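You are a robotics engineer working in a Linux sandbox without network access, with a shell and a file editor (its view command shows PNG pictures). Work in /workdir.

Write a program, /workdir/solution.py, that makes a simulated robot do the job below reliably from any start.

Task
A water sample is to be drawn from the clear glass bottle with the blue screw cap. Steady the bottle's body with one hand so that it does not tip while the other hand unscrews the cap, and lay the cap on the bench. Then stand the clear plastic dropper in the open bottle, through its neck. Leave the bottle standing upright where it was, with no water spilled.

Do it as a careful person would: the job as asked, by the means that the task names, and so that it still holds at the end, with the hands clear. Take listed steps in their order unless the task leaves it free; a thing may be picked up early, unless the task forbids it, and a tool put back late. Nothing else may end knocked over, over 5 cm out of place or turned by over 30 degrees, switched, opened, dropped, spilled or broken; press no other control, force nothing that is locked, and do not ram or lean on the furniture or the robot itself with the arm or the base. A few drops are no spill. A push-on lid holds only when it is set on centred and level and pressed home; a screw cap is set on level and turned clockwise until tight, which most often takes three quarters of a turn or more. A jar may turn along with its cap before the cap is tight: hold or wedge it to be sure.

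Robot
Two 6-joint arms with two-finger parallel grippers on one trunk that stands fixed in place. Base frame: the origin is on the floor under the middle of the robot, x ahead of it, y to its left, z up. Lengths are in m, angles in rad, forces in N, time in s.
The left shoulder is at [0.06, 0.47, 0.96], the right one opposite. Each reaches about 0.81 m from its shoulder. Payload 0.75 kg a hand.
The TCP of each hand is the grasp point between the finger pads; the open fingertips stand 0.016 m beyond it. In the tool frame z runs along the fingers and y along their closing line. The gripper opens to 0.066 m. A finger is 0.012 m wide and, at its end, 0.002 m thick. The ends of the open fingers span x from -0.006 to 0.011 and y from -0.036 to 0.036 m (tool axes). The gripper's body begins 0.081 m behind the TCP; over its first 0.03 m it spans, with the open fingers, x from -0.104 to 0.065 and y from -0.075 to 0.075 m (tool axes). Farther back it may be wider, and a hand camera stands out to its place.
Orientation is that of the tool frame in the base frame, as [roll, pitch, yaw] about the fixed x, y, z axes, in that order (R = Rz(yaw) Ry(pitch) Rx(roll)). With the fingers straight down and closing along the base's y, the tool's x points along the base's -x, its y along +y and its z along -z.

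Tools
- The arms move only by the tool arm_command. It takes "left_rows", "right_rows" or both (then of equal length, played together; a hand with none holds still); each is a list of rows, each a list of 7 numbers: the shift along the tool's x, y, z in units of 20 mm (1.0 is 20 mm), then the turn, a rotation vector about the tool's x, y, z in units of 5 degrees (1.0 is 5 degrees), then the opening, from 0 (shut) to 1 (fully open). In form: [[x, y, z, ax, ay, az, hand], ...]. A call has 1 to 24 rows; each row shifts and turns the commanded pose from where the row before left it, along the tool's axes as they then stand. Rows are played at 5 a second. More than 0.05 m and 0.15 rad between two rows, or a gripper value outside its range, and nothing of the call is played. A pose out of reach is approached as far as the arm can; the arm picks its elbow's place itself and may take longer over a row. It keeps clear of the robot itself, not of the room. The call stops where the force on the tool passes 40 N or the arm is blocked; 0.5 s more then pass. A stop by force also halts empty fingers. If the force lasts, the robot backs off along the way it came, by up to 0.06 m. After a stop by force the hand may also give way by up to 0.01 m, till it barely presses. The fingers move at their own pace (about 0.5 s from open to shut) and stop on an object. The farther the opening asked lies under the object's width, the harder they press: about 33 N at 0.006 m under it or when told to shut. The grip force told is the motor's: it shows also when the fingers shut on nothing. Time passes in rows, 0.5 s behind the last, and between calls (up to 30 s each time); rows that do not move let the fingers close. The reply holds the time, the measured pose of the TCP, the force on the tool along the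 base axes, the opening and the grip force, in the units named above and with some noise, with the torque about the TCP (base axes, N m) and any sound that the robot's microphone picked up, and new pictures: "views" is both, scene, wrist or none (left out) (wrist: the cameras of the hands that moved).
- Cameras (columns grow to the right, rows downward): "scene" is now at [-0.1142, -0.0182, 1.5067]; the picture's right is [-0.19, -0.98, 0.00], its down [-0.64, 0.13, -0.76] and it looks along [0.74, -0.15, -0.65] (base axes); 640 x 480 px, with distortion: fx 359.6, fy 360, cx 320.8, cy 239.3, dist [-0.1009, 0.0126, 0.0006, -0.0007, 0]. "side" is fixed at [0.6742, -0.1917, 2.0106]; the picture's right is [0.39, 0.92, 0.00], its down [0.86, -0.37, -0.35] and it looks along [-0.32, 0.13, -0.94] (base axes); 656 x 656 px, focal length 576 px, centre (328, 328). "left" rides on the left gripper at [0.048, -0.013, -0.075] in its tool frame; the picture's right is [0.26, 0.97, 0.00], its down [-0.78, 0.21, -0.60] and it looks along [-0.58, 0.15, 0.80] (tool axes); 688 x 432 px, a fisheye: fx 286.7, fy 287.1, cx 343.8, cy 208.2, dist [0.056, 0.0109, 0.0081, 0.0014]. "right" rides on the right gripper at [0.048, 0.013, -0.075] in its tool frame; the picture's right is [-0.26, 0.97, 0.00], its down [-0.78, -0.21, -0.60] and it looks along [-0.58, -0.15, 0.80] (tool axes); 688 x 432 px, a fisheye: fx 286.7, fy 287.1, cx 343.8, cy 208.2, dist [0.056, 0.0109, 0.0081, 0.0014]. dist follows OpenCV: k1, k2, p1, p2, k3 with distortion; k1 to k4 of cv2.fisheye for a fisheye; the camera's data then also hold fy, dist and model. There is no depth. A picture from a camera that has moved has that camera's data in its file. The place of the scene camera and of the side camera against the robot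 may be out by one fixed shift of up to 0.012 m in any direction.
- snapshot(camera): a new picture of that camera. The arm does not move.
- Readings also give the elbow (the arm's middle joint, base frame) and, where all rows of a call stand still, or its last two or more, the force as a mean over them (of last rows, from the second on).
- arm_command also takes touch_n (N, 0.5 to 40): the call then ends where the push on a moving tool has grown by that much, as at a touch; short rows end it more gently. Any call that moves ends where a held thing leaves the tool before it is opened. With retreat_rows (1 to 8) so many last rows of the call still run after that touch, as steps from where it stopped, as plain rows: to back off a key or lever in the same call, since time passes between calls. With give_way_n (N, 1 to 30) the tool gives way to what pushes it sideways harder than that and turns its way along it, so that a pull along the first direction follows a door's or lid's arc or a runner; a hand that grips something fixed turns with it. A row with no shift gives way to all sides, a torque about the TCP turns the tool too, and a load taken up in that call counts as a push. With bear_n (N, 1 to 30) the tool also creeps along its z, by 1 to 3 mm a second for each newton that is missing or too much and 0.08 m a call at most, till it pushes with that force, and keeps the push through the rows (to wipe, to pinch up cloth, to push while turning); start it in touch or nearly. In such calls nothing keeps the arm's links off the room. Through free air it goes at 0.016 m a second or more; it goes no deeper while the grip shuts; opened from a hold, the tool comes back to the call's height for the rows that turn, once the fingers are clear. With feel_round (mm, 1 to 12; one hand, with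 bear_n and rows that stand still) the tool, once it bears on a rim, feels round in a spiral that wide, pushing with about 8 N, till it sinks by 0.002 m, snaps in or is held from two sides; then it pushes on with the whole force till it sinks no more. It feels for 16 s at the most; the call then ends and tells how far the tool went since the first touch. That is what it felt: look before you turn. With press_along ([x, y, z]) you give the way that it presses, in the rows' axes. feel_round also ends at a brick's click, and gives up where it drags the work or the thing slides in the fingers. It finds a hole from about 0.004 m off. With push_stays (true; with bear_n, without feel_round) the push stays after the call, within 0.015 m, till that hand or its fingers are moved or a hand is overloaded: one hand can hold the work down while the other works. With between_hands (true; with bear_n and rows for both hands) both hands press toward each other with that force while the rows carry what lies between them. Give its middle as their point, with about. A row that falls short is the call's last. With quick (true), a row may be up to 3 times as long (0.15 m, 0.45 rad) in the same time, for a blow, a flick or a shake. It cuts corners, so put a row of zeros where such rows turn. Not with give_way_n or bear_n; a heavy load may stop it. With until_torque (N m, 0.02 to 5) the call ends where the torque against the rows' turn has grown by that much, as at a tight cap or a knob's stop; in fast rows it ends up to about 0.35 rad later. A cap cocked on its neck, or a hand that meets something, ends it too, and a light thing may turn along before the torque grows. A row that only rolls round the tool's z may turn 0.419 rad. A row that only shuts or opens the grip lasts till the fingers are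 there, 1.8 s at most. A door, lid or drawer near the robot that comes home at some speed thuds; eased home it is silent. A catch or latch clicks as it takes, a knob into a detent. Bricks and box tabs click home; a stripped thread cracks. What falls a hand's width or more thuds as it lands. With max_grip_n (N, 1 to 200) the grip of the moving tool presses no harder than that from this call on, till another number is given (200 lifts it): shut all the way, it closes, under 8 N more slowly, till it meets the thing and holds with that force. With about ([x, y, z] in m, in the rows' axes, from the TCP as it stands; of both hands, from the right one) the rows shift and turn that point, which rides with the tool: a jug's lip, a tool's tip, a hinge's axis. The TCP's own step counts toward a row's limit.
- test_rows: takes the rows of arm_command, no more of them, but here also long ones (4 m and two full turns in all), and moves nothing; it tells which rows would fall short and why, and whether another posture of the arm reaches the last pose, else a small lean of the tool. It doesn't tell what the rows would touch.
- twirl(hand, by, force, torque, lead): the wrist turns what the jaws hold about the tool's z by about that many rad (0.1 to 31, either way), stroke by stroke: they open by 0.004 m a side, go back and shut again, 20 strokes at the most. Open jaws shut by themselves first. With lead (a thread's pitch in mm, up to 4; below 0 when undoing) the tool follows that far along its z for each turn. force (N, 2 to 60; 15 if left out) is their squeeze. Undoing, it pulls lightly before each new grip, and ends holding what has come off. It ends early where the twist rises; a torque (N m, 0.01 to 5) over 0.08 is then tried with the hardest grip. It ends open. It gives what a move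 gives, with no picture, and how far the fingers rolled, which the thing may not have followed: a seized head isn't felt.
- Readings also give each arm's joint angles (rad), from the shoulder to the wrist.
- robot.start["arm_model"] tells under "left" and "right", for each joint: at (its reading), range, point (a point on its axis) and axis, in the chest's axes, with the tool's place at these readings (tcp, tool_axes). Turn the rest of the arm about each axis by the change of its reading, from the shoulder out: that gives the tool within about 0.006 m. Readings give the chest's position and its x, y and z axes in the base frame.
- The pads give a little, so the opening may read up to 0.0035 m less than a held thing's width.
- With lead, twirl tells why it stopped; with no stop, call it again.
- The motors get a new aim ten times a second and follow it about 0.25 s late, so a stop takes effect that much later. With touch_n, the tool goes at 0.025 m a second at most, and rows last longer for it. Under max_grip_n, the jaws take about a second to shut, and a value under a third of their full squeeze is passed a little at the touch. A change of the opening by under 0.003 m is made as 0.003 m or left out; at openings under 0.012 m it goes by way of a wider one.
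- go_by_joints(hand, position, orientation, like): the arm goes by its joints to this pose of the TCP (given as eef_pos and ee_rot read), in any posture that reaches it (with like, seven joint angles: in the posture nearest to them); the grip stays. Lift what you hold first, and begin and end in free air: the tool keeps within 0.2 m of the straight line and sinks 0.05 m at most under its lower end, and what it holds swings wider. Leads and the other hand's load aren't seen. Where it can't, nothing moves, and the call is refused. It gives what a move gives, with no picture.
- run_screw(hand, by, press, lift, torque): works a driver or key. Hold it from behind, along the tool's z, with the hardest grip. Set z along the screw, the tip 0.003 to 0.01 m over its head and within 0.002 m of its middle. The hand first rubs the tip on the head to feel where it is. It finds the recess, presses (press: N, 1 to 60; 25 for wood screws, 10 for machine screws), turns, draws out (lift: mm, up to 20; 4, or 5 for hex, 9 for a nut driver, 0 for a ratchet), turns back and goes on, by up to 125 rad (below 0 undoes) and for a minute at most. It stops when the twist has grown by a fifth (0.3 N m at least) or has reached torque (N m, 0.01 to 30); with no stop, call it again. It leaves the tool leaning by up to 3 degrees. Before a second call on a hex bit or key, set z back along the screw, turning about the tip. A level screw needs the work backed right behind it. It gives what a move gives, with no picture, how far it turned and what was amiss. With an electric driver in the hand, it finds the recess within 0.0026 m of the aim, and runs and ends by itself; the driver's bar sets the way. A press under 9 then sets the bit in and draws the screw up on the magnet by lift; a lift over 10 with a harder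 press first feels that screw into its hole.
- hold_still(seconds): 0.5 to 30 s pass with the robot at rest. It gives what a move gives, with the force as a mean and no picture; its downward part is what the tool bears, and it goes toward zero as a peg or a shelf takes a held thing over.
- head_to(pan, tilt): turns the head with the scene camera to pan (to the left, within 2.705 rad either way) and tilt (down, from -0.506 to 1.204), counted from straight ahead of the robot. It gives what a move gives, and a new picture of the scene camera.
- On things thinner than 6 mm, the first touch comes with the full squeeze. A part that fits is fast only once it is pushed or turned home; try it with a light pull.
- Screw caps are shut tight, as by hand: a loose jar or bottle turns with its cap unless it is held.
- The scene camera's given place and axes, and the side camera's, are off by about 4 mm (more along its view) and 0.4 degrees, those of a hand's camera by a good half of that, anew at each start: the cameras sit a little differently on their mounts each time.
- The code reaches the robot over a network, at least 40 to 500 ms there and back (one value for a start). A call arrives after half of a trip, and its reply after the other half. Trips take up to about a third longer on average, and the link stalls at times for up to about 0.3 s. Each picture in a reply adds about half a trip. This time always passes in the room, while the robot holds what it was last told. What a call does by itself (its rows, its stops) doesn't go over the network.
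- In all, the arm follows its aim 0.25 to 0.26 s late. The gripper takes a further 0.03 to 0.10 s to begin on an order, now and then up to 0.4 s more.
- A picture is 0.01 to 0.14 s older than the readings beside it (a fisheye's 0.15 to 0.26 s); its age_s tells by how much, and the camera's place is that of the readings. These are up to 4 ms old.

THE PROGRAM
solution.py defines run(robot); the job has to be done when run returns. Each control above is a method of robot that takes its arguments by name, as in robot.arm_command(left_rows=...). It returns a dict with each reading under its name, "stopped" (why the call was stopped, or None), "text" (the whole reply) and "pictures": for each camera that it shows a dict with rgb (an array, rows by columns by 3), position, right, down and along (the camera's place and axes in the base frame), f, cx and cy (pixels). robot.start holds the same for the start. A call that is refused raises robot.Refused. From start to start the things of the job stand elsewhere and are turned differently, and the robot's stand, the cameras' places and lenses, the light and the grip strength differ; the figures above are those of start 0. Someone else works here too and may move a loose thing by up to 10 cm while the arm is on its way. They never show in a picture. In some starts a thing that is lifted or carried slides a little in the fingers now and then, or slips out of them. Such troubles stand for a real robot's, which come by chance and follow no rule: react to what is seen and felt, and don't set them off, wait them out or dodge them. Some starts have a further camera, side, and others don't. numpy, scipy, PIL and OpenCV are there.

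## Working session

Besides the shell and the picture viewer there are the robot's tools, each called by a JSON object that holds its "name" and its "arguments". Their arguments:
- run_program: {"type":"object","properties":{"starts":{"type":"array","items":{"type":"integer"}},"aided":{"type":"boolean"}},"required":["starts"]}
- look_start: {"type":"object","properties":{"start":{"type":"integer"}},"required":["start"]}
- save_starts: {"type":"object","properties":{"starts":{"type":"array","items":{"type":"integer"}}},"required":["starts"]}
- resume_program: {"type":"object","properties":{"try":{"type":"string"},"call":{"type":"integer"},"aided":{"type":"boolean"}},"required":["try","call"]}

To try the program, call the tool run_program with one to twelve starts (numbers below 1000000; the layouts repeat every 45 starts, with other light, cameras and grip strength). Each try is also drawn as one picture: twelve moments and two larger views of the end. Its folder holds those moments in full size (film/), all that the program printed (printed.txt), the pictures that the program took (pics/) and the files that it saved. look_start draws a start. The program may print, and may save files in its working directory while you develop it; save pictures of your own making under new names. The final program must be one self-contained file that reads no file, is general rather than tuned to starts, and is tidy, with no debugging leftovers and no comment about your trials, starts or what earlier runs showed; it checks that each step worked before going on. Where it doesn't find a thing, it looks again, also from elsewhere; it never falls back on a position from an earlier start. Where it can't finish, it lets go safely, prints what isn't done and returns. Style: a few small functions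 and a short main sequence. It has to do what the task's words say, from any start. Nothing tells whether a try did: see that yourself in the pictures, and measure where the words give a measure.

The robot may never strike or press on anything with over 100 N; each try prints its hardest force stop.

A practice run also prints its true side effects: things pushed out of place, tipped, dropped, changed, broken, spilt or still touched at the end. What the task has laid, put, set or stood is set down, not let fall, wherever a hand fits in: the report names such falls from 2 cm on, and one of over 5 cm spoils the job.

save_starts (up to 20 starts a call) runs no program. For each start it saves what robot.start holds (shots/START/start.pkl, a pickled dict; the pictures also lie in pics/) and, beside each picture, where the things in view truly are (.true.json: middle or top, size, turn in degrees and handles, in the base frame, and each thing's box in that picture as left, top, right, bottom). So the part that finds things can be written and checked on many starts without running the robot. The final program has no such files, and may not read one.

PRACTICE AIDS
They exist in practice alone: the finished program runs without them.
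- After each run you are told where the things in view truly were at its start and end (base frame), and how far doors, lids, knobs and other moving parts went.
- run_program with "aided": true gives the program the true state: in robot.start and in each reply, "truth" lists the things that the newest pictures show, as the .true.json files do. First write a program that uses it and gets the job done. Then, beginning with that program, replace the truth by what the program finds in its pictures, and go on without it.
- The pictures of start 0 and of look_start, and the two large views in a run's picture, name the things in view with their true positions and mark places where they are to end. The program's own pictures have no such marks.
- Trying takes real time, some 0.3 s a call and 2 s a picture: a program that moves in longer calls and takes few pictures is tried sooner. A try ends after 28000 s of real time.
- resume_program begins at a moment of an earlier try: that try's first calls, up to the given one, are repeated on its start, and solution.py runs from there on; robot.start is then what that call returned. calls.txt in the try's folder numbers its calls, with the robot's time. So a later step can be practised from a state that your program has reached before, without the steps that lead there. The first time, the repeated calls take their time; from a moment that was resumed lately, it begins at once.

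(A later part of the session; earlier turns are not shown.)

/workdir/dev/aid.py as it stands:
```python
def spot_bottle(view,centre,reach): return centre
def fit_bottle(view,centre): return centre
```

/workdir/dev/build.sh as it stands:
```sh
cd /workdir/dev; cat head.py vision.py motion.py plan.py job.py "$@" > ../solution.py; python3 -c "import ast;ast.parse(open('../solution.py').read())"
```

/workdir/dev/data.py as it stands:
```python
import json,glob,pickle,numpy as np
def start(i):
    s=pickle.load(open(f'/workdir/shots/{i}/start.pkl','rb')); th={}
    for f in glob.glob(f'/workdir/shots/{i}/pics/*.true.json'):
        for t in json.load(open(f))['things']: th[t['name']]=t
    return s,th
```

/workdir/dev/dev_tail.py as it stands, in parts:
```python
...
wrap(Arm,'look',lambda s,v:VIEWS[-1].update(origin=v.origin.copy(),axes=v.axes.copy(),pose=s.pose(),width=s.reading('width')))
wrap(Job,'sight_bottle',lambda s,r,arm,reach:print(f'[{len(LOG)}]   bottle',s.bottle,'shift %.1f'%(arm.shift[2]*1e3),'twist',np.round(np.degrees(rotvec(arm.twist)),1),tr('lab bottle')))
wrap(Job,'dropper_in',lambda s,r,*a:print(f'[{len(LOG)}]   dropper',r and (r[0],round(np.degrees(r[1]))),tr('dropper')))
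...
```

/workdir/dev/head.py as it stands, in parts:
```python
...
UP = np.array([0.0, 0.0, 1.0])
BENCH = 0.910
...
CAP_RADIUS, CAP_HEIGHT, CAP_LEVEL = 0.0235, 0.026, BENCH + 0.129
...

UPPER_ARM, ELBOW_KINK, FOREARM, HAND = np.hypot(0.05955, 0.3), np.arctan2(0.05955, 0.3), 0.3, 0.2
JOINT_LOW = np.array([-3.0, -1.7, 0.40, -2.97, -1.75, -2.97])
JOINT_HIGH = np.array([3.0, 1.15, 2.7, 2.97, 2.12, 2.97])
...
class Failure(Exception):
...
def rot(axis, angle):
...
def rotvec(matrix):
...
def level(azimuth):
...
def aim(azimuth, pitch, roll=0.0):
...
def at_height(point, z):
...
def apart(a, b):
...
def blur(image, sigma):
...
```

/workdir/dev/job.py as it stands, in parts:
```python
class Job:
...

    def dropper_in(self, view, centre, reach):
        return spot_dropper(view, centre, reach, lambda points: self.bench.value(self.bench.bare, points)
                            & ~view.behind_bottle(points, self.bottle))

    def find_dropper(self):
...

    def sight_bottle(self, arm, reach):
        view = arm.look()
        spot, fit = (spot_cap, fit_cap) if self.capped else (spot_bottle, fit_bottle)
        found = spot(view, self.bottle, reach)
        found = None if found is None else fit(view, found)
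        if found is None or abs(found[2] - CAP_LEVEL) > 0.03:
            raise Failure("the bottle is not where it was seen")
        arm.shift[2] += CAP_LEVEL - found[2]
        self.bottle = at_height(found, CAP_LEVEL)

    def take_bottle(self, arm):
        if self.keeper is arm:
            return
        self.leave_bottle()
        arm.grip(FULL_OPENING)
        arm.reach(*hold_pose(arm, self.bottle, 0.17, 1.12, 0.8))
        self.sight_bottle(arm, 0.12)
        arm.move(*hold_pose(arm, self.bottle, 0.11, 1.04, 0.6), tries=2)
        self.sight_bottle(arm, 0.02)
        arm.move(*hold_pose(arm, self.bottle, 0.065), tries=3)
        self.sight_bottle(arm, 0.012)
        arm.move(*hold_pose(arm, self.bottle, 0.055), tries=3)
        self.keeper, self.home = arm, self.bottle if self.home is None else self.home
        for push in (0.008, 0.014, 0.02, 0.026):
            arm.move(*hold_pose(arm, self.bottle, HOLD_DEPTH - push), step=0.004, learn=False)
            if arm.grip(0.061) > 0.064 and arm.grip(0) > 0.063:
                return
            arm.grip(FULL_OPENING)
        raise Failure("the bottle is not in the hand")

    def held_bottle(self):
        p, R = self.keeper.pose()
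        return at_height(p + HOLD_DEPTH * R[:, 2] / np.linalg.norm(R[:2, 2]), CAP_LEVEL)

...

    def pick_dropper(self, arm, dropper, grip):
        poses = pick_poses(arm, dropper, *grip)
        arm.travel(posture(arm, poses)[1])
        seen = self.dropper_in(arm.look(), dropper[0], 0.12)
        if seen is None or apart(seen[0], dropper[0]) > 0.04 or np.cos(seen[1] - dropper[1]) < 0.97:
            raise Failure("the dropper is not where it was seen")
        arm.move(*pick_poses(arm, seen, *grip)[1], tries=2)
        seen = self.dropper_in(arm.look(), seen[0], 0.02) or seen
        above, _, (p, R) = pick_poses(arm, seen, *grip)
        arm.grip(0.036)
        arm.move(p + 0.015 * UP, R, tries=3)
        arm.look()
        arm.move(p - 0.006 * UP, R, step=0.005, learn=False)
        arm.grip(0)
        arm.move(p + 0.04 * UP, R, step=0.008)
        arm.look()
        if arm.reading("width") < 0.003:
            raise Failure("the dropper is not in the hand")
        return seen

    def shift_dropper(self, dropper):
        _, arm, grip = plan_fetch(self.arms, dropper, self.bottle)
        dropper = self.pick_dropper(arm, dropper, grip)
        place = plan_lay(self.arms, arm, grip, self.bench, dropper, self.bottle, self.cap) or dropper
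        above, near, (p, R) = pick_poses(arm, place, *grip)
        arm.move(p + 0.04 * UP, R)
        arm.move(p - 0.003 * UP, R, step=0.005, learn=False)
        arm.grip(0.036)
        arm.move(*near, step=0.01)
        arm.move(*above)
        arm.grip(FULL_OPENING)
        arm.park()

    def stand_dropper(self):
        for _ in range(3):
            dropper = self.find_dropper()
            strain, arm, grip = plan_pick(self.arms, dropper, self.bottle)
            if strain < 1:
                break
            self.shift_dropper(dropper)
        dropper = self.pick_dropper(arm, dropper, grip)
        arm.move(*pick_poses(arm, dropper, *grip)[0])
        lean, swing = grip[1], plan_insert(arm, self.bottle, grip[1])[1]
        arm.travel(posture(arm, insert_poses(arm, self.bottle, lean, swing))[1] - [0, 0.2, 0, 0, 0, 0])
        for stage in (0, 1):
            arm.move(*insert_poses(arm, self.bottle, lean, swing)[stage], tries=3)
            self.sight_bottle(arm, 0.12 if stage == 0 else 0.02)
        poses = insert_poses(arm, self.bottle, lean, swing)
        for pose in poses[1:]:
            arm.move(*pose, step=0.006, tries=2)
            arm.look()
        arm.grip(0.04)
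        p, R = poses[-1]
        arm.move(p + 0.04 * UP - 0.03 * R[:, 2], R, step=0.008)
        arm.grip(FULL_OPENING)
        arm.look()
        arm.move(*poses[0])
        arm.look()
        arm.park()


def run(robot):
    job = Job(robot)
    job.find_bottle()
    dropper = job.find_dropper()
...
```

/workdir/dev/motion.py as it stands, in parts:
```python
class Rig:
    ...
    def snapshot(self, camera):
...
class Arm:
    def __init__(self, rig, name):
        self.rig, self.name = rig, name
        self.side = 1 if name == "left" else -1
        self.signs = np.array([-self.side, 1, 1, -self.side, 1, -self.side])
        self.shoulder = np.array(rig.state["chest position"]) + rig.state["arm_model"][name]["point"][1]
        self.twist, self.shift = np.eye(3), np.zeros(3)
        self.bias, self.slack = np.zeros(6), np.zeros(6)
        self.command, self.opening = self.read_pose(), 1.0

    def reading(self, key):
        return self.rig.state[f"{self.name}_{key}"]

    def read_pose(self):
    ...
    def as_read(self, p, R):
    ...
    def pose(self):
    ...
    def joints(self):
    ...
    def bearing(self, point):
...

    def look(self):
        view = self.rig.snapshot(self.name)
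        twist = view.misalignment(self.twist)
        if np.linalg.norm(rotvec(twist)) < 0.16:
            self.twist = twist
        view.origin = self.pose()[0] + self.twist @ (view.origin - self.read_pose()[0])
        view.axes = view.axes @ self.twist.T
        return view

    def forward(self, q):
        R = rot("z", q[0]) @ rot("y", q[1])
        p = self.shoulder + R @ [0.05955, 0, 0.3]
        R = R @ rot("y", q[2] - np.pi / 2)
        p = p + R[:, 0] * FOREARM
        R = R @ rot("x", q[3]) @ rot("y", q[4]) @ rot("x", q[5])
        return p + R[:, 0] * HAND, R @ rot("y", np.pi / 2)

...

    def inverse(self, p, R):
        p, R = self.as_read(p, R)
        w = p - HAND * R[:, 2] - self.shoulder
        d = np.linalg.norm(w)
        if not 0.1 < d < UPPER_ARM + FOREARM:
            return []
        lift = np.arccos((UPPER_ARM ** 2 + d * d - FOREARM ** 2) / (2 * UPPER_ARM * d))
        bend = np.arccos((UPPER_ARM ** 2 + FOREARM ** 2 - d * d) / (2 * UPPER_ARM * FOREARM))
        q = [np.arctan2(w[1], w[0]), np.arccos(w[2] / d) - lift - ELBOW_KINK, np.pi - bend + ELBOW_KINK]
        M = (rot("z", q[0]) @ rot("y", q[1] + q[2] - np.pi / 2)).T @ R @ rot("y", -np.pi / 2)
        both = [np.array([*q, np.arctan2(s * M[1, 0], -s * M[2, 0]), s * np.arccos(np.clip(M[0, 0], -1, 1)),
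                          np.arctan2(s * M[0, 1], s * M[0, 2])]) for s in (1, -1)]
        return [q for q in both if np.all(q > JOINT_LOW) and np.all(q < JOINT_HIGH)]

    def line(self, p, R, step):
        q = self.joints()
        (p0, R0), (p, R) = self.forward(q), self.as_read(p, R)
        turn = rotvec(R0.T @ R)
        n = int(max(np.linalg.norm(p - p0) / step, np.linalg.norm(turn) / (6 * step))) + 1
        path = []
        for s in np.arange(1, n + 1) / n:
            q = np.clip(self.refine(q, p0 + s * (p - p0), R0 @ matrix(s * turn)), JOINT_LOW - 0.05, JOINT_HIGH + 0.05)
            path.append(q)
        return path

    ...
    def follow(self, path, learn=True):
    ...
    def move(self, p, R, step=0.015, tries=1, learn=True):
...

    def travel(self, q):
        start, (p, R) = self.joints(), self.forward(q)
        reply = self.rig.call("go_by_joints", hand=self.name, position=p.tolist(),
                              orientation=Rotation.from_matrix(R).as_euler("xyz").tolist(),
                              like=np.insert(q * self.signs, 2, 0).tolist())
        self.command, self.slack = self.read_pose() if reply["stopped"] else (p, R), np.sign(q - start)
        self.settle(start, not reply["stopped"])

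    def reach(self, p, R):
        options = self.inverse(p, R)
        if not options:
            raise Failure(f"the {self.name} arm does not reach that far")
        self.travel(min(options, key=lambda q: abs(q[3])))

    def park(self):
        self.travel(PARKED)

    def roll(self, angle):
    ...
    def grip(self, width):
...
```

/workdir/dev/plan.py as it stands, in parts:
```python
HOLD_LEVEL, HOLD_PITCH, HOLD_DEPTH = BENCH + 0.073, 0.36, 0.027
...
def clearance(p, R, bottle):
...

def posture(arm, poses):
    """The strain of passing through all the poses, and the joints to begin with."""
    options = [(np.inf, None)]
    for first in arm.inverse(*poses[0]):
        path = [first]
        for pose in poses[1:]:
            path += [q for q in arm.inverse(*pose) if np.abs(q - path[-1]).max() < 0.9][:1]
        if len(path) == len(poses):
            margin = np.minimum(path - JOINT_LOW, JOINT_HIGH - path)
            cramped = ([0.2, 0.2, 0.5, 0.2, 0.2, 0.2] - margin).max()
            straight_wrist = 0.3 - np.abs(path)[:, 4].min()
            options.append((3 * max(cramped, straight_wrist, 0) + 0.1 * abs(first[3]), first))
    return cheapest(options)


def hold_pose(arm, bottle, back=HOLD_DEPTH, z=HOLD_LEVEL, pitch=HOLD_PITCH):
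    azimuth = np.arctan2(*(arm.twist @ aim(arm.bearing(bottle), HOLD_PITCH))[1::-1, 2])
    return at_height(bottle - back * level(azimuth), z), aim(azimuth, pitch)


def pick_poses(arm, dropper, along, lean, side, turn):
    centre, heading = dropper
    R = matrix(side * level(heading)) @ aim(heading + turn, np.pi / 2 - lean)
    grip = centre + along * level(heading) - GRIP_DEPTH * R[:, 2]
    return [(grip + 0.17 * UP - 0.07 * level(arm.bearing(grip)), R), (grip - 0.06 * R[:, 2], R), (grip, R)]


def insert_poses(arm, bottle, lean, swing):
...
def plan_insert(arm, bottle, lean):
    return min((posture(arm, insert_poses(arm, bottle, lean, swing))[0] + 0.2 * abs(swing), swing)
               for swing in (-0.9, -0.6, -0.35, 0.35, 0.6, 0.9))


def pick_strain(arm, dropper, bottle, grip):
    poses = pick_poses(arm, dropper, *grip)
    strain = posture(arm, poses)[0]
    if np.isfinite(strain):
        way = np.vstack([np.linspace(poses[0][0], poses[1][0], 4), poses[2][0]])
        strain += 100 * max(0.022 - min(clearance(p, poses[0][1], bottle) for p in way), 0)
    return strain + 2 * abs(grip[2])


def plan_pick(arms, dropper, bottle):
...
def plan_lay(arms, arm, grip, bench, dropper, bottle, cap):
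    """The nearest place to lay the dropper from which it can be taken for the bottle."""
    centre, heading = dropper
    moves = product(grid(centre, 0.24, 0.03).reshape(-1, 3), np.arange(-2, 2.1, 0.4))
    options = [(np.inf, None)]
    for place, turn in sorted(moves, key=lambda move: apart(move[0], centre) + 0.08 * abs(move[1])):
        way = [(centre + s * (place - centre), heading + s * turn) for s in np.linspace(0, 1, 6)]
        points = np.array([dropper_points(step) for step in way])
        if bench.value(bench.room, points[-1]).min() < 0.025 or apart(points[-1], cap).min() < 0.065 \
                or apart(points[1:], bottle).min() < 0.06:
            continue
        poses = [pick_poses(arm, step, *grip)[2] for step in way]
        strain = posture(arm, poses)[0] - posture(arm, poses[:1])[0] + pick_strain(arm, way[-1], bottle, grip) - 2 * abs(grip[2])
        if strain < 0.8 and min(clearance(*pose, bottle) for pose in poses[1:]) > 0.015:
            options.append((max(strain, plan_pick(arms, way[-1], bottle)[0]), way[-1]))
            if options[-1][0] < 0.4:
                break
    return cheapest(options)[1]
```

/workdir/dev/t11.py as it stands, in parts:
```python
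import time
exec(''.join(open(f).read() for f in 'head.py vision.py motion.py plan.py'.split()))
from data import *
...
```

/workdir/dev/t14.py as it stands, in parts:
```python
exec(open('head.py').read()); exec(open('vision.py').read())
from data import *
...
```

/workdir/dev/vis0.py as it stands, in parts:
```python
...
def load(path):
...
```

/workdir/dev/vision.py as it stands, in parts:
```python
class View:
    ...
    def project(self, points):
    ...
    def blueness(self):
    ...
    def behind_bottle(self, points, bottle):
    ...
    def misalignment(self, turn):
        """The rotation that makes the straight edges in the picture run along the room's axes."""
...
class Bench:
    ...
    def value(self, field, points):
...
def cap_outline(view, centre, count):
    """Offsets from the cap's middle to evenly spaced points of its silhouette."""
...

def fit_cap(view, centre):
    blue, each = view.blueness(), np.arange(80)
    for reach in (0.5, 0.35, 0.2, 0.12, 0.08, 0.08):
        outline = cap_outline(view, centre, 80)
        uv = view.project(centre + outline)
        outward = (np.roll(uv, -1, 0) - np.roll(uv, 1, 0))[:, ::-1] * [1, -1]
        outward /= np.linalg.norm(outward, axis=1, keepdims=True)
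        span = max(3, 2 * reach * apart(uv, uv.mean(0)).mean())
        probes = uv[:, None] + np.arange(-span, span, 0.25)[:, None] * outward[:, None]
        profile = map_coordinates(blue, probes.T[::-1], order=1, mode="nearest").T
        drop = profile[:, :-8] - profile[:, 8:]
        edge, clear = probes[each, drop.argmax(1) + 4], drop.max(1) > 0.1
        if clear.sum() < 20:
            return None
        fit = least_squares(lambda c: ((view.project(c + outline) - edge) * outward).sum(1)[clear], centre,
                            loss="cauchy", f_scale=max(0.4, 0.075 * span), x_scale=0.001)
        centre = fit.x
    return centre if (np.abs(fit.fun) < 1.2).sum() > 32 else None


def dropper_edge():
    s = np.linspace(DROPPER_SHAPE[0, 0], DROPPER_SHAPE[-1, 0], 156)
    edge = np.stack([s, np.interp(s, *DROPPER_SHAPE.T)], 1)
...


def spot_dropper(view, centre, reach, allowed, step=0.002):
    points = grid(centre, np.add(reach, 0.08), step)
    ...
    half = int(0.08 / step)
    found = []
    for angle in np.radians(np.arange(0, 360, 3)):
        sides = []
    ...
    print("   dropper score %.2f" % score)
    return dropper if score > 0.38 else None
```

```bash
cd /workdir/dev; python3 - <<'E'
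import re
h=open('head.py').read()
h=h.replace('''
UPPER_ARM,''','''FINGER_EDGES = np.array([[[14.9, 47, -15], [8.7, 33.4, 16], [-1.5, 33.4, 16], [-7.7, 33, -15]],
                         [[-3.5, -33, -15], [-1.5, -33.4, 16], [8.7, -33.4, 16], [14.9, -47, -15]]]) * 1e-3

UPPER_ARM,''',1)
open('head.py','w').write(h)
v=open('vision.py').read()
a=v.index('def fit_cap'); b=v.index('def dropper_edge')
v=v[:a]+'''def fit_edges(view, image, offsets, along, centre, span, contrast):
    """Shifts an outline onto the nearest falling edges of the image; also gives the share that lies on them."""
    uv = view.project(centre + offsets)
    outward = (view.project(centre + offsets + 0.01 * along) - uv)[:, ::-1] * [1, -1]
    outward /= np.linalg.norm(outward, axis=1, keepdims=True)
    probes = uv[:, None] + np.arange(-span, span, 0.25)[:, None] * outward[:, None]
    profile = map_coordinates(image, probes.T[::-1], order=1, mode="nearest").T
    drop = profile[:, :-8] - profile[:, 8:]
    edge, clear = probes[np.arange(len(uv)), drop.argmax(1) + 4], drop.max(1) > contrast
    if clear.mean() < 0.25:
        return centre, 0.0
    fit = least_squares(lambda c: ((view.project(c + offsets) - edge) * outward).sum(1)[clear], centre,
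                        loss="cauchy", f_scale=max(0.4, 0.075 * span), x_scale=0.001)
    return fit.x, (np.abs(fit.fun) < 1.2).sum() / len(uv)


def fit_cap(view, centre):
    blue = view.blueness()
    for reach in (1.0, 0.7, 0.4, 0.24, 0.16, 0.16):
        outline = cap_outline(view, centre, 80)
        uv = view.project(centre + outline)
        span = max(3, reach * apart(uv, uv.mean(0)).mean())
        along = np.roll(outline, -1, 0) - np.roll(outline, 1, 0)
        centre, share = fit_edges(view, blue, outline, along, centre, span, 0.1)
    return centre if share > 0.4 else None


def fit_fingers(view, tcp, R, side):
    """Where the TCP seems to be, going by the outline of the open fingers."""
    corners = FINGER_EDGES * [1, side, 1] @ R.T
    offsets = np.linspace(corners[:, :-1], corners[:, 1:], 14)[1:-1]
    along = np.broadcast_to(side * np.diff(corners, axis=1), offsets.shape)
    dark = -blur(np.log(view.grey + 10), 0.6)
    for span in (24, 14, 8, 4, 4):
        tcp, share = fit_edges(view, dark, offsets.reshape(-1, 3), along.reshape(-1, 3), tcp, span, 0.2)
    return tcp if share > 0.9 else None


'''+v[b:]
open('vision.py','w').write(v)
E
cat > t15.py <<'E'
exec(open('head.py').read()); exec(open('vision.py').read())
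from data import *
import glob
np.set_printoptions(precision=1,suppress=True,linewidth=200)
for f in sorted(glob.glob('../runs/00[78]*/log.pkl')):
    LOG,VIEWS=pickle.load(open(f,'rb')); print(f)
    for w in VIEWS:
        if w['cam']=='scene' or w.get('width',0)<0.065: continue
        st={}
        for t,k,r in LOG[:w['n']]: st.update(r)
        side=w['cam']; p=np.array(st[side+'_eef_pos']); R=Rotation.from_euler('xyz',st[side+'_ee_rot']).as_matrix()
        t=fit_fingers(View(w['pic']),p,R,1 if side=='left' else -1)
        print('  ',w['n'],side,None if t is None else (p-t)@R*1e3)
E
python3 t15.py
```

```text
Traceback (most recent call last):
  File "/workdir/dev/t15.py", line 6, in <module>
    LOG,VIEWS=pickle.load(open(f,'rb')); print(f)
    ^^^^^^^^^
ValueError: too many values to unpack (expected 2)
```

```bash
cd /workdir/dev; sed -i 's/00\[78\]\*/008*/' t15.py; python3 t15.py
```

```text
../runs/008_start0/log.pkl
   5 right None
   8 right None
   12 right None
   26 left None
   29 left None
   32 left None
   38 right None
   41 right None
   45 right None
   77 right None
   80 right None
   84 right None
   101 left None
../runs/008_start1/log.pkl
   5 right None
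   7 right None
   9 right None
   20 left None
   24 left None
   28 left None
   65 right None
   68 right None
../runs/008_start2/log.pkl
   5 right None
   7 right None
   10 right None
```

```bash
cd /workdir/dev; sed -i 's/np.broadcast_to(side \* np.diff/np.broadcast_to(-side * np.diff/' vision.py; python3 t15.py
```

```text
../runs/008_start0/log.pkl
   5 right [-0.1  0.6  1.7]
   8 right [0.5 1.1 1.7]
   12 right None
   26 left [ 1.6  1.5 -0.4]
   29 left [ 1.5  1.1 -0.9]
   32 left [ 1.7  1.5 -0.4]
   38 right None
   41 right None
   45 right None
   77 right None
   80 right [0.6 1.  1.9]
   84 right None
   101 left None
../runs/008_start1/log.pkl
   5 right None
   7 right [0.7 1.2 2.1]
   9 right [0.6 1.  2. ]
   20 left None
   24 left None
   28 left None
   65 right [0.1 1.1 2.4]
   68 right [0.3 0.8 2.3]
../runs/008_start2/log.pkl
   5 right [ 0.3 -2.2  2.1]
   7 right [ 0.2 -1.6  2.2]
   10 right [ 0.6 -2.2  1.6]
```

```bash
cd /workdir/dev; sed -e 's/return tcp if share > 0.9 else None/print(round(share,2),end=" "); return tcp/' vision.py > /tmp/v2.py; sed 's#vision.py#/tmp/v2.py#' t15.py > /tmp/t.py; PYTHONPATH=. python3 /tmp/t.py;  python3 mont.py 2 1 ../runs/008_start1/pics/{024,029}_left.png ../runs/008_start0/pics/{048_right,128_left}.png
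```

```text
Traceback (most recent call last):
  File "/tmp/t.py", line 1, in <module>
    exec(open('head.py').read()); exec(open('/tmp/v2.py').read())
    ~~~~^^^^^^^^^^^^^^^^^^^^^^^^
  File "<string>", line 3, in <module>
ModuleNotFoundError: No module named 'cv2'
```

View /workdir/v/a.jpg

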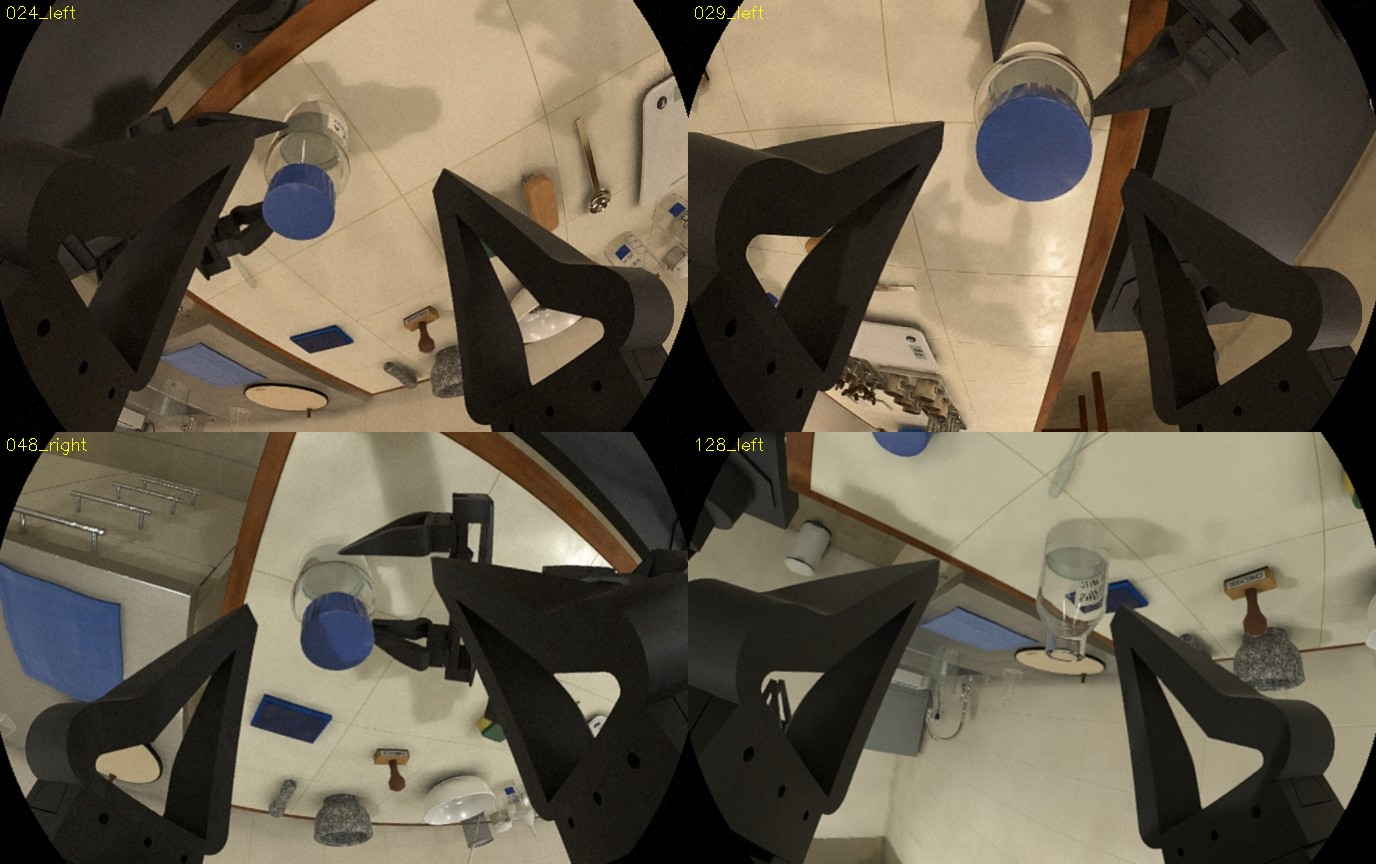

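```bash
cd /workdir/dev; python3 - <<'E'
v=open('vision.py').read()
v=v.replace("    return tcp if share > 0.9 else None\n","    return tcp, share\n")
a=v.index('def spot_dropper')
v=v[:a]+v[a:].replace("def spot_dropper(view, centre, reach, allowed, step=0.002):","def spot_dropper(view, centre, reach, allowed, heading=None, step=0.002):").replace(
"    for angle in np.radians(np.arange(0, 360, 3)):","    for angle in np.radians(np.arange(0, 360, 3)) if heading is None else heading + np.radians(np.arange(-12, 13)):").replace(
"score > 0.38 else","score > (0.38 if heading is None else 0.2) else")
open('vision.py','w').write(v)
m=open('motion.py').read()
m=m.replace('''        self.command, self.opening = self.read_pose(), 1.0
''','''        self.command, self.opening = self.read_pose(), 1.0
        self.mount, self.mount_trust = np.zeros(3), 0.7
        self.check_mount(View(rig.state["pictures"][name]))
''')
a=m.index('    def look(self)'); b=m.index('    def forward')
m=m[:a]+'''    def check_mount(self, view):
        """Finds how far the camera sits off its given place on the hand."""
        p, R = self.read_pose()
        seen, trust = fit_fingers(view, p, R, self.side)
        if self.opening == 1 and trust >= self.mount_trust:
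            self.mount, self.mount_trust = (p - seen) @ R, trust

    def look(self):
        view = self.rig.snapshot(self.name)
        self.check_mount(view)
        twist = view.misalignment(self.twist)
        if np.linalg.norm(rotvec(twist)) < 0.16:
            self.twist = twist
        p, R = self.pose()
        view.origin = p + R @ self.mount + self.twist @ (view.origin - self.read_pose()[0])
        view.axes = view.axes @ self.twist.T
        return view

'''+m[b:]
a=m.index('    def travel'); b=m.index('    def reach')
m=m[:a]+'''    def travel(self, goal):
        """Goes from one posture to another in an arc over the things on the bench."""
        start = self.joints()
        size = np.abs(goal - start).max()
        share = np.linspace(0, 1, int(size / 0.08) + 4)[1:, None]
        arc = min(0.3, 0.15 * size) * np.sin(np.pi * share) * [0, -1, 0, 0, 0, 0]
        if not self.follow(start + share * (goal - start) + arc):
            raise Failure(f"the {self.name} arm is blocked")

'''+m[b:]
m=m.replace('''        self.travel(min(options, key=lambda q: abs(q[3])))''','''        self.travel(min(options, key=lambda q: abs(q[3])))''')
open('motion.py','w').write(m)
E
cat > t16.py <<'E'
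exec(open('head.py').read()); exec(open('vision.py').read()); exec(open('motion.py').read()); exec(open('plan.py').read())
E
cat t10.py; cat t11.py
```

```text
import time
exec(''.join(open(f).read() for f in 'head.py vision.py motion.py plan.py'.split()))
from data import *
from mont import mont
class Rb: pass
np.set_printoptions(precision=2,suppress=True,linewidth=200)
ims=[]
for i in range(45):
    s,th=start(i); rb=Rb(); rb.start=s; rig=Rig(rb); arms=[Arm(rig,'left'),Arm(rig,'right')]
    v=View(s['pictures']['scene']); d=th['dropper']; B=spot_cap(v,np.array([0.52,0,CAP_LEVEL]),[0.24,0.36]); b=Bench(v,B)
    D=(at_height(d['centre'],DROPPER_LEVEL),np.radians(d['yaw'])); t=time.time()
    B=at_height(th['lab bottle']['centre'],CAP_LEVEL)
    spot,K,H,T=plan_spot(arms,b,B,D); cap=plan_cap_place(T,b,B if K is H else spot,B,D)
    c,a,g=plan_pick(arms,D,B); D2=None; txt='%.2f %s %s'%(c,a.name[0],g[1:3])
    if c>0.8:
        c,a,g=plan_fetch(arms,D,B); D2=plan_lay(arms,a,g,b,D,B,cap); txt+=' | fetch %.2f %s %s'%(c,a.name[0],np.round(g,3))
        if D2 is not None: c,a,g=plan_pick(arms,D2,B); txt+=' -> %.2f %s %s'%(c,a.name[0],g[1:3])
        else: txt+=' NONE'
    print(i,'K',K.name[0],'H',H.name[0],txt,'t %.1f'%(time.time()-t))
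    pts=grid([0.48,0.02,BENCH],[0.28,0.40],0.0025)
    im=(v.sample(v.rgb,pts)[:,:,::-1]*(0.6+0.4*(b.value(b.room,pts)>0))[...,None]).astype(np.uint8).copy()
    q=lambda p:tuple(np.round((np.array(p)[:2]-pts[0,0,:2])/0.0025).astype(int)[::-1])
    for DD,col in((D,(0,0,255)),(D2,(255,0,255))):
        if DD is not None: P=dropper_points(DD); cv2.line(im,q(P[0]),q(P[-1]),col,2); cv2.line(im,q(P[0]),q(P[2]),col,5)
    cv2.circle(im,q(B),14,(255,0,0),2); cv2.circle(im,q(spot),14,(0,160,0) if K is H else (0,140,255),2); cv2.line(im,q(B),q(spot),(0,160,0)); cv2.circle(im,q(cap),9,(255,0,0),-1)
    im=im[::-1,::-1].copy(); cv2.putText(im,str(i),(5,20),0,0.7,(0,255,255),2); ims.append(im)
mont(ims,'../v/a.jpg',7,0.85)
import time
exec(''.join(open(f).read() for f in 'head.py vision.py motion.py plan.py'.split()))
from data import *
class Rb: pass
np.set_printoptions(precision=2,suppress=True,linewidth=200)
for i in range(45):
    s,th=start(i); rb=Rb(); rb.start=s; rig=Rig(rb); arms=[Arm(rig,'left'),Arm(rig,'right')]
    v=View(s['pictures']['scene']); d=th['dropper']; B=spot_cap(v,np.array([0.52,0,CAP_LEVEL]),[0.24,0.36]); b=Bench(v,B)
    D=(at_height(d['centre'],DROPPER_LEVEL),np.radians(d['yaw'])); t=time.time()
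    B=at_height(th['lab bottle']['centre'],CAP_LEVEL)
    spot,K,H,T=plan_spot(arms,b,B,D); cap=plan_cap_place(T,b,B if K is H else spot,B,D)
    dd=off_segment(dropper_points(D),B,spot).min()
    c,a,g=plan_pick(arms,D,B)
    if c>0.8:
        c,a,g=plan_fetch(arms,D,B); D=plan_lay(arms,a,g,b,D,B,cap); c,a,g=plan_pick(arms,D,B)
    q0=posture(a,pick_poses(a,D,*g))[1]; q1=posture(a,insert_poses(a,B,g[1],plan_insert(a,B,g[1])[1]))[1]
    tips=[];tc=[]
    for q in np.linspace(q0,q1,30):
        p,R=a.forward(q); tips.append(p+R@[-0.1415*np.cos(g[1]),0,0.0095+0.1415*np.sin(g[1])]); tc.append(clearance(p,R,B))
    tips=np.array(tips); gap=np.maximum(apart(tips,B)-0.03,tips[:,2]-1.046)
    print(i,np.round(spot[:2],2),'%.3f'%dd,'c %.2f'%c,'tipz %.3f gap %.3f hand %.3f'%(tips[:,2].min(),gap.min(),min(tc)),q0,q1,'t %.1f'%(time.time()-t))
```

```bash
cd /workdir/dev; python3 - <<'E'
m=open('motion.py').read()
a=m.index('    def inverse'); b=m.index('    def line')
m=m[:a]+'''    def inverse(self, p, R):
        """The joints for a pose; NaN where it is out of reach."""
        p, R = self.as_read(p, R)
        w = p - HAND * R[:, 2] - self.shoulder
        d = np.linalg.norm(w)
        if not 0.1 < d < UPPER_ARM + FOREARM:
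            return np.full(6, np.nan)
        lift = np.arccos((UPPER_ARM ** 2 + d * d - FOREARM ** 2) / (2 * UPPER_ARM * d))
        bend = np.arccos((UPPER_ARM ** 2 + FOREARM ** 2 - d * d) / (2 * UPPER_ARM * FOREARM))
        q = [np.arctan2(w[1], w[0]), np.arccos(w[2] / d) - lift - ELBOW_KINK, np.pi - bend + ELBOW_KINK]
        M = (rot("z", q[0]) @ rot("y", q[1] + q[2] - np.pi / 2)).T @ R @ rot("y", -np.pi / 2)
        return np.array([*q, np.arctan2(M[1, 0], -M[2, 0]), np.arccos(M[0, 0].clip(-1, 1)), np.arctan2(*M[0, 1:])])

'''+m[b:]
a=m.index('    def reach'); b=m.index('    def park')
m=m[:a]+'''    def reach(self, p, R):
        goal = self.inverse(p, R)
        if np.isnan(goal).any():
            raise Failure(f"the {self.name} arm does not reach that far")
        self.travel(goal.clip(JOINT_LOW, JOINT_HIGH))

'''+m[b:]
open('motion.py','w').write(m)
p=open('plan.py').read()
a=p.index('def posture'); b=p.index('def hold_pose')
p=p[:a]+'''def strain(arm, poses):
    """How near a way through these poses comes to the joints' limits or to a straight wrist."""
    path = np.array([arm.inverse(*pose) for pose in poses])
    margin = np.minimum(path - JOINT_LOW, JOINT_HIGH - path)
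    if not (margin.min() > 0 and np.all(np.abs(np.diff(path, axis=0)) < 0.9)):
        return np.inf
    return 3 * ([0.2, 0.2, 0.5, 0.2, 0.2, 0.2] - margin).max().clip(0) + 0.1 * abs(path[0, 3])


'''+p[b:]
p=p.replace("posture(arm, insert_poses(arm, bottle, lean, swing))[0]","strain(arm, insert_poses(arm, bottle, lean, swing))")
p=p.replace('''    strain = posture(arm, poses)[0]
    if np.isfinite(strain):
        way = np.vstack([np.linspace(poses[0][0], poses[1][0], 4), poses[2][0]])
        strain += 100 * max(0.022 - min(clearance(p, poses[0][1], bottle) for p in way), 0)
    return strain + 2 * abs(grip[2])''','''    cost = strain(arm, poses)
    if np.isfinite(cost):
        way = np.vstack([np.linspace(poses[0][0], poses[1][0], 4), poses[2][0]])
        cost += 100 * max(0.022 - min(clearance(p, poses[0][1], bottle) for p in way), 0)
    return cost + 2 * abs(grip[2])''')
p=p.replace('''        strain = posture(arm, poses)[0] - posture(arm, poses[:1])[0] + pick_strain(arm, way[-1], bottle, grip) - 2 * abs(grip[2])
        if strain < 0.8 and''','''        cost = strain(arm, poses) - strain(arm, poses[:1]) + pick_strain(arm, way[-1], bottle, grip) - 2 * abs(grip[2])
        if cost < 0.8 and''').replace("options.append((max(strain, plan_pick","options.append((max(cost, plan_pick")
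open('plan.py','w').write(p)
h=open('head.py').read()
h=h.replace("JOINT_LOW = np.array([-3.0, -1.7, 0.40, -2.97, -1.75, -2.97])","JOINT_LOW = np.array([-3.0, -1.7, 0.40, -2.97, -1.75, -2.97])")
open('head.py','w').write(h)
p=open('plan.py').read()
p=p.replace("    return 3 * ([0.2, 0.2, 0.5, 0.2, 0.2, 0.2] - margin).max().clip(0) + 0.1 * abs(path[0, 3])","    cramped = ([0.2, 0.2, 0.5, 0.2, 0.2, 0.2] - margin).max()\n    return 3 * max(cramped, 0.3 - path[:, 4].min(), 0) + 0.1 * abs(path[0, 3])")
open('plan.py','w').write(p)
E
python3 t10.py
```

```text
0 K r H r 3.63 r (0.0, -0.15) | fetch 0.16 l [-0.06  0.7   0.    3.14] -> 0.23 r (0.35, 0) t 0.3
1 K r H r 0.55 r (0.0, 0) t 0.1
2 K r H l 0.22 r (0.35, 0) t 0.1
3 K l H l 0.40 r (0.0, 0) t 0.1
4 K r H r inf l (0.0, 0) | fetch 0.35 l [0.01 0.5  0.   3.14] -> 0.55 r (0.0, 0) t 1.1
5 K r H l 2.28 r (0.52, -0.15) | fetch 0.06 l [-0.06  0.25  0.    3.14] -> 0.37 r (0.35, 0) t 0.3
6 K r H r 0.23 l (0.17, 0) t 0.1
7 K r H r 0.24 r (0.35, 0) t 0.1
8 K l H l 0.37 l (0.0, 0) t 0.1
9 K r H r 0.37 r (0.0, 0) t 0.1
10 K l H l 0.95 r (0.0, 0) | fetch 0.00 r [-0.06  0.    0.    3.14] -> 0.35 r (0.17, 0) t 0.3
11 K r H l 0.22 r (0.35, 0) t 0.1
12 K r H r 0.25 r (0.17, 0) t 0.1
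13 K l H l 0.24 l (0.35, 0) t 0.1
14 K l H l 0.35 l (0.0, 0) t 0.1
15 K l H l 0.23 l (0.35, 0) t 0.1
16 K l H l 0.60 r (0.35, -0.15) t 0.1
17 K r H l inf l (0.0, 0) | fetch 0.11 l [-0.06  0.5   0.    0.  ] -> 0.36 r (0.52, 0) t 0.9
18 K l H r 2.16 l (0.0, -0.15) | fetch 0.02 r [-0.06  0.    0.    0.  ] -> 2.14 l (0.17, -0.15) t 0.9
19 K l H l 0.50 l (0.0, 0) t 0.1
20 K l H r inf l (0.0, 0) | fetch 0.06 r [-0.06  0.25  0.    0.  ] -> 0.32 l (0.52, 0) t 0.5
21 K r H l 0.98 r (0.0, 0.15) | fetch 0.07 r [-0.06  0.25  0.    3.14] -> 0.37 r (0.0, 0) t 0.2
22 K r H r 0.24 l (0.35, 0) t 0.1
23 K r H r 0.24 r (0.35, 0) t 0.1
24 K r H r 0.35 r (0.0, 0) t 0.1
25 K l H l 0.68 l (0.0, 0.15) t 0.1
26 K r H l inf l (0.0, 0) | fetch 0.19 l [-0.06  0.7   0.    3.14] -> 0.24 r (0.35, 0) t 0.3
27 K l H l 0.24 l (0.35, 0) t 0.1
28 K r H l 0.54 r (0.35, 0.15) t 0.1
29 K r H l 0.37 r (0.52, 0) t 0.1
30 K l H l 2.96 l (0.0, 0.15) | fetch 0.14 r [-0.06  0.5   0.    3.14] -> 0.25 l (0.17, 0) t 0.1
31 K r H r 0.23 r (0.35, 0) t 0.1
32 K l H l inf l (0.0, 0) | fetch 0.12 r [-0.06  0.5   0.    3.14] -> 0.36 r (0.0, 0) t 0.4
33 K r H r 0.23 r (0.17, 0) t 0.1
34 K r H r 0.58 r (0.0, 0) t 0.1
35 K r H r 0.22 r (0.35, 0) t 0.1
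36 K l H r 0.55 l (0.17, -0.15) t 0.1
37 K r H r 0.37 r (0.0, 0) t 0.1
38 K l H r inf l (0.0, 0) | fetch 0.25 r [-0.06  0.7   0.    3.14] -> 0.36 l (0.35, 0) t 0.4
39 K l H r inf l (0.0, 0) | fetch 0.22 l [-0.06  0.7   0.    3.14] -> 0.24 l (0.35, 0) t 0.4
40 K l H l 2.57 r (0.17, -0.15) | fetch 0.13 l [-0.06  0.5   0.    3.14] -> 0.24 r (0.35, 0) t 0.2
41 K r H r 1.44 r (0.0, 0.15) | fetch 0.00 l [-0.06  0.    0.    3.14] -> 0.24 r (0.35, 0) t 0.2
42 K r H r 0.95 r (0.0, 0) | fetch 0.06 r [-0.06  0.25  0.    3.14] -> 0.37 r (0.0, 0) t 0.2
43 K l H l 0.24 r (0.35, 0) t 0.1
44 K l H l 5.95 l (0.0, -0.15) | fetch 0.21 l [0.01 0.   0.   0.  ] -> 0.37 l (0.0, 0) t 0.3
```

View /workdir/v/a.jpg

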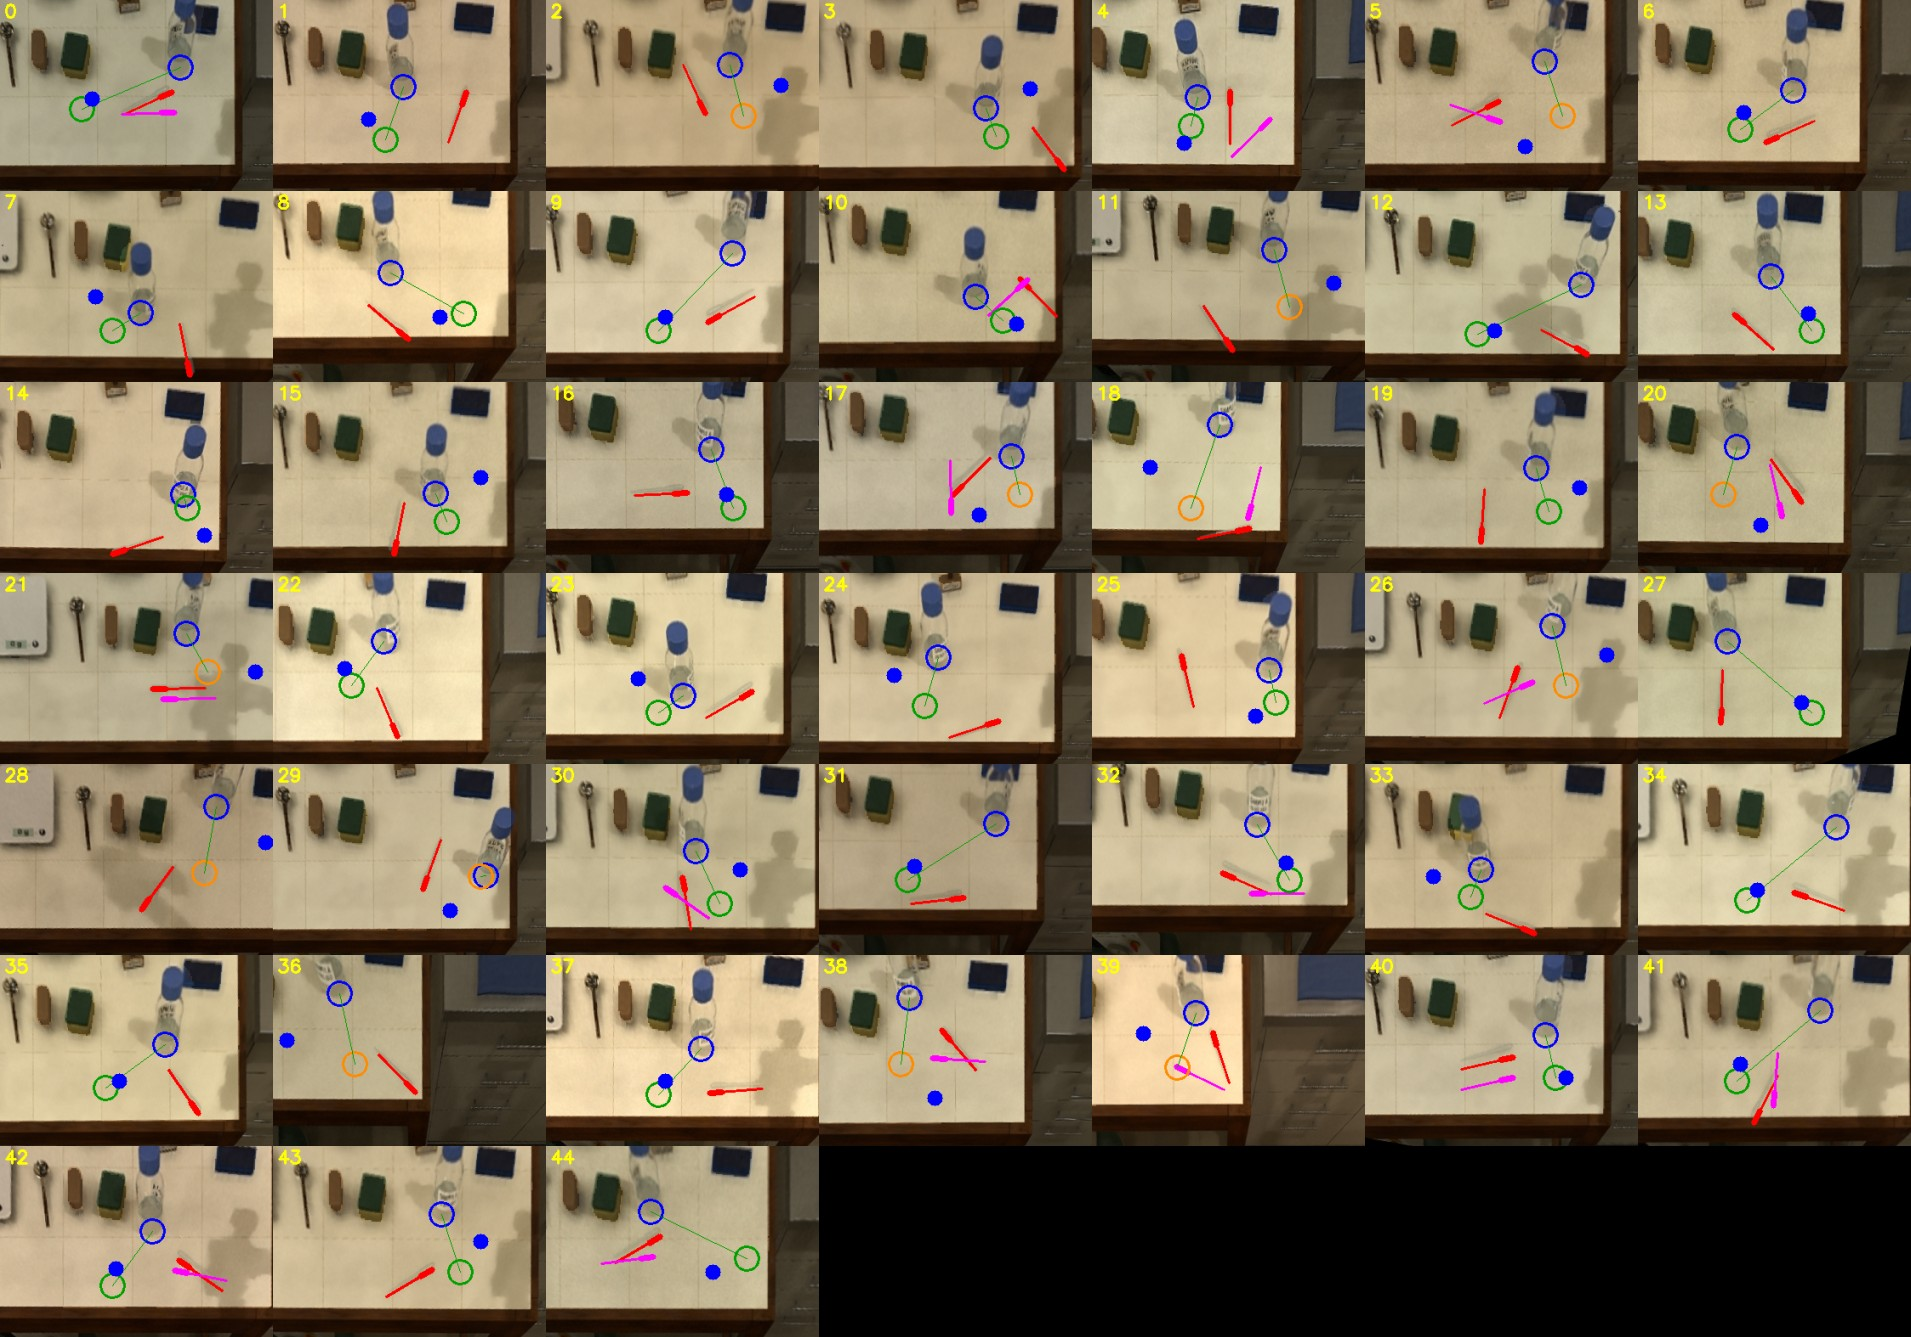

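```bash
cd /workdir/dev; python3 - <<'E'
p=open('plan.py').read()
p=p.replace('''def pick_poses(''','''def survey_pose(arm, point):
    azimuth, pitch = arm.bearing(point), np.interp(apart(point, arm.shoulder), [0.45, 0.75], [np.pi / 2, 0.9])
    return at_height(point - (0.05 + 0.18 / np.tan(pitch)) * level(azimuth), BENCH + 0.19), aim(azimuth, pitch)


def pick_poses(''')
open('plan.py','w').write(p)
j=open('job.py').read()
j=j.replace('''    def dropper_in(self, view, centre, reach):
        return spot_dropper(view, centre, reach, lambda points: self.bench.value(self.bench.bare, points)
                            & ~view.behind_bottle(points, self.bottle))
''','''    def dropper_in(self, view, centre, reach, heading=None):
        return spot_dropper(view, centre, reach, lambda points: self.bench.value(self.bench.bare, points)
                            & ~view.behind_bottle(points, self.bottle), heading)
''')
j=j.replace('''    def sight_bottle(self, arm, reach):''','''    def sight_bottle(self, arm, reach, ranged=True):''')
j=j.replace('''        arm.shift[2] += CAP_LEVEL - found[2]
''','''        if ranged:
            arm.shift[2] += CAP_LEVEL - found[2]
        else:
            found = view.origin + (found - view.origin) * apart(self.bottle, view.origin) / apart(found, view.origin)
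''')
a=j.index("        self.sight_bottle(arm, 0.012)"); b=j.index("    def held_bottle")
j=j[:a]+'''        self.sight_bottle(arm, 0.012, ranged=False)
        arm.move(*hold_pose(arm, self.bottle, 0.055), tries=3)
        self.keeper, self.home = arm, self.bottle if self.home is None else self.home
        arm.move(*hold_pose(arm, self.bottle, HOLD_DEPTH - (0.014 if self.capped else 0.024)), step=0.004, learn=False)
        if arm.grip(0) < 0.063:
            raise Failure("the bottle is not in the hand")

'''+j[b:]
a=j.index("    def pick_dropper"); b=j.index("    def shift_dropper")
j=j[:a]+'''    def pick_dropper(self, arm, dropper, grip):
        arm.reach(*survey_pose(arm, dropper[0]))
        seen = self.dropper_in(arm.look(), dropper[0], 0.12)
        if seen is None or apart(seen[0], dropper[0]) > 0.045 or np.cos(seen[1] - dropper[1]) < 0.97:
            raise Failure("the dropper is not where it was seen")
        above, near, _ = pick_poses(arm, seen, *grip)
        arm.reach(*above)
        arm.move(*near, tries=2)
        seen = self.dropper_in(arm.look(), seen[0], 0.02, seen[1])
        if seen is None:
            raise Failure("the dropper is not where it was seen")
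        p, R = pick_poses(arm, seen, *grip)[2]
        arm.grip(0.036)
        arm.move(p + 0.015 * UP, R, tries=3)
        arm.look()
        arm.move(p - 0.006 * UP, R, step=0.005, learn=False)
        arm.grip(0)
        arm.move(p + 0.04 * UP, R, step=0.008)
        arm.look()
        if arm.reading("width") < 0.003:
            raise Failure("the dropper is not in the hand")
        return seen

'''+j[b:]
j=j.replace("            strain, arm, grip = plan_pick(self.arms, dropper, self.bottle)\n            if strain < 1:","            cost, arm, grip = plan_pick(self.arms, dropper, self.bottle)\n            if cost < 1:")
a=j.index("        arm.travel(posture(arm, insert_poses"); b=j.index("        arm.grip(0.04)")
j=j[:a]+'''        poses = insert_poses(arm, self.bottle, lean, swing)
        arm.reach(*poses[0])
        arm.move(*poses[0], tries=2)
        arm.look()
        self.rig.snapshot("scene")
        for off in (0.035, 0.018, 0, 0):
            arm.move(poses[1][0] + off * arm.side * poses[1][1][:, 1] * -1, poses[1][1], tries=2)
            arm.look()
            if off == 0:
                e = np.array(TRUE['lab bottle']['centre']) - TRUE['dropper']['centre']
                print('true offset', e, TRUE['dropper'])
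                self.bottle = self.bottle + e * [1, 1, 0]
                poses = insert_poses(arm, self.bottle, lean, swing)
        for pose in poses[1:]:
            arm.move(*pose, step=0.006, tries=2)
            arm.look()
'''+j[b:]
open('job.py','w').write(j)
d=open('dev_tail.py').read()
d=d.replace("lambda s,r,arm,reach:print(f'[{len(LOG)}]   bottle',s.bottle,","lambda s,r,arm,reach,**k:print(f'[{len(LOG)}]   bottle',s.bottle,'mount',arm.mount*1e3,")
open('dev_tail.py','w').write(d)
E
sh build.sh aid.py dev_tail.py
```

```text
(no output)
```

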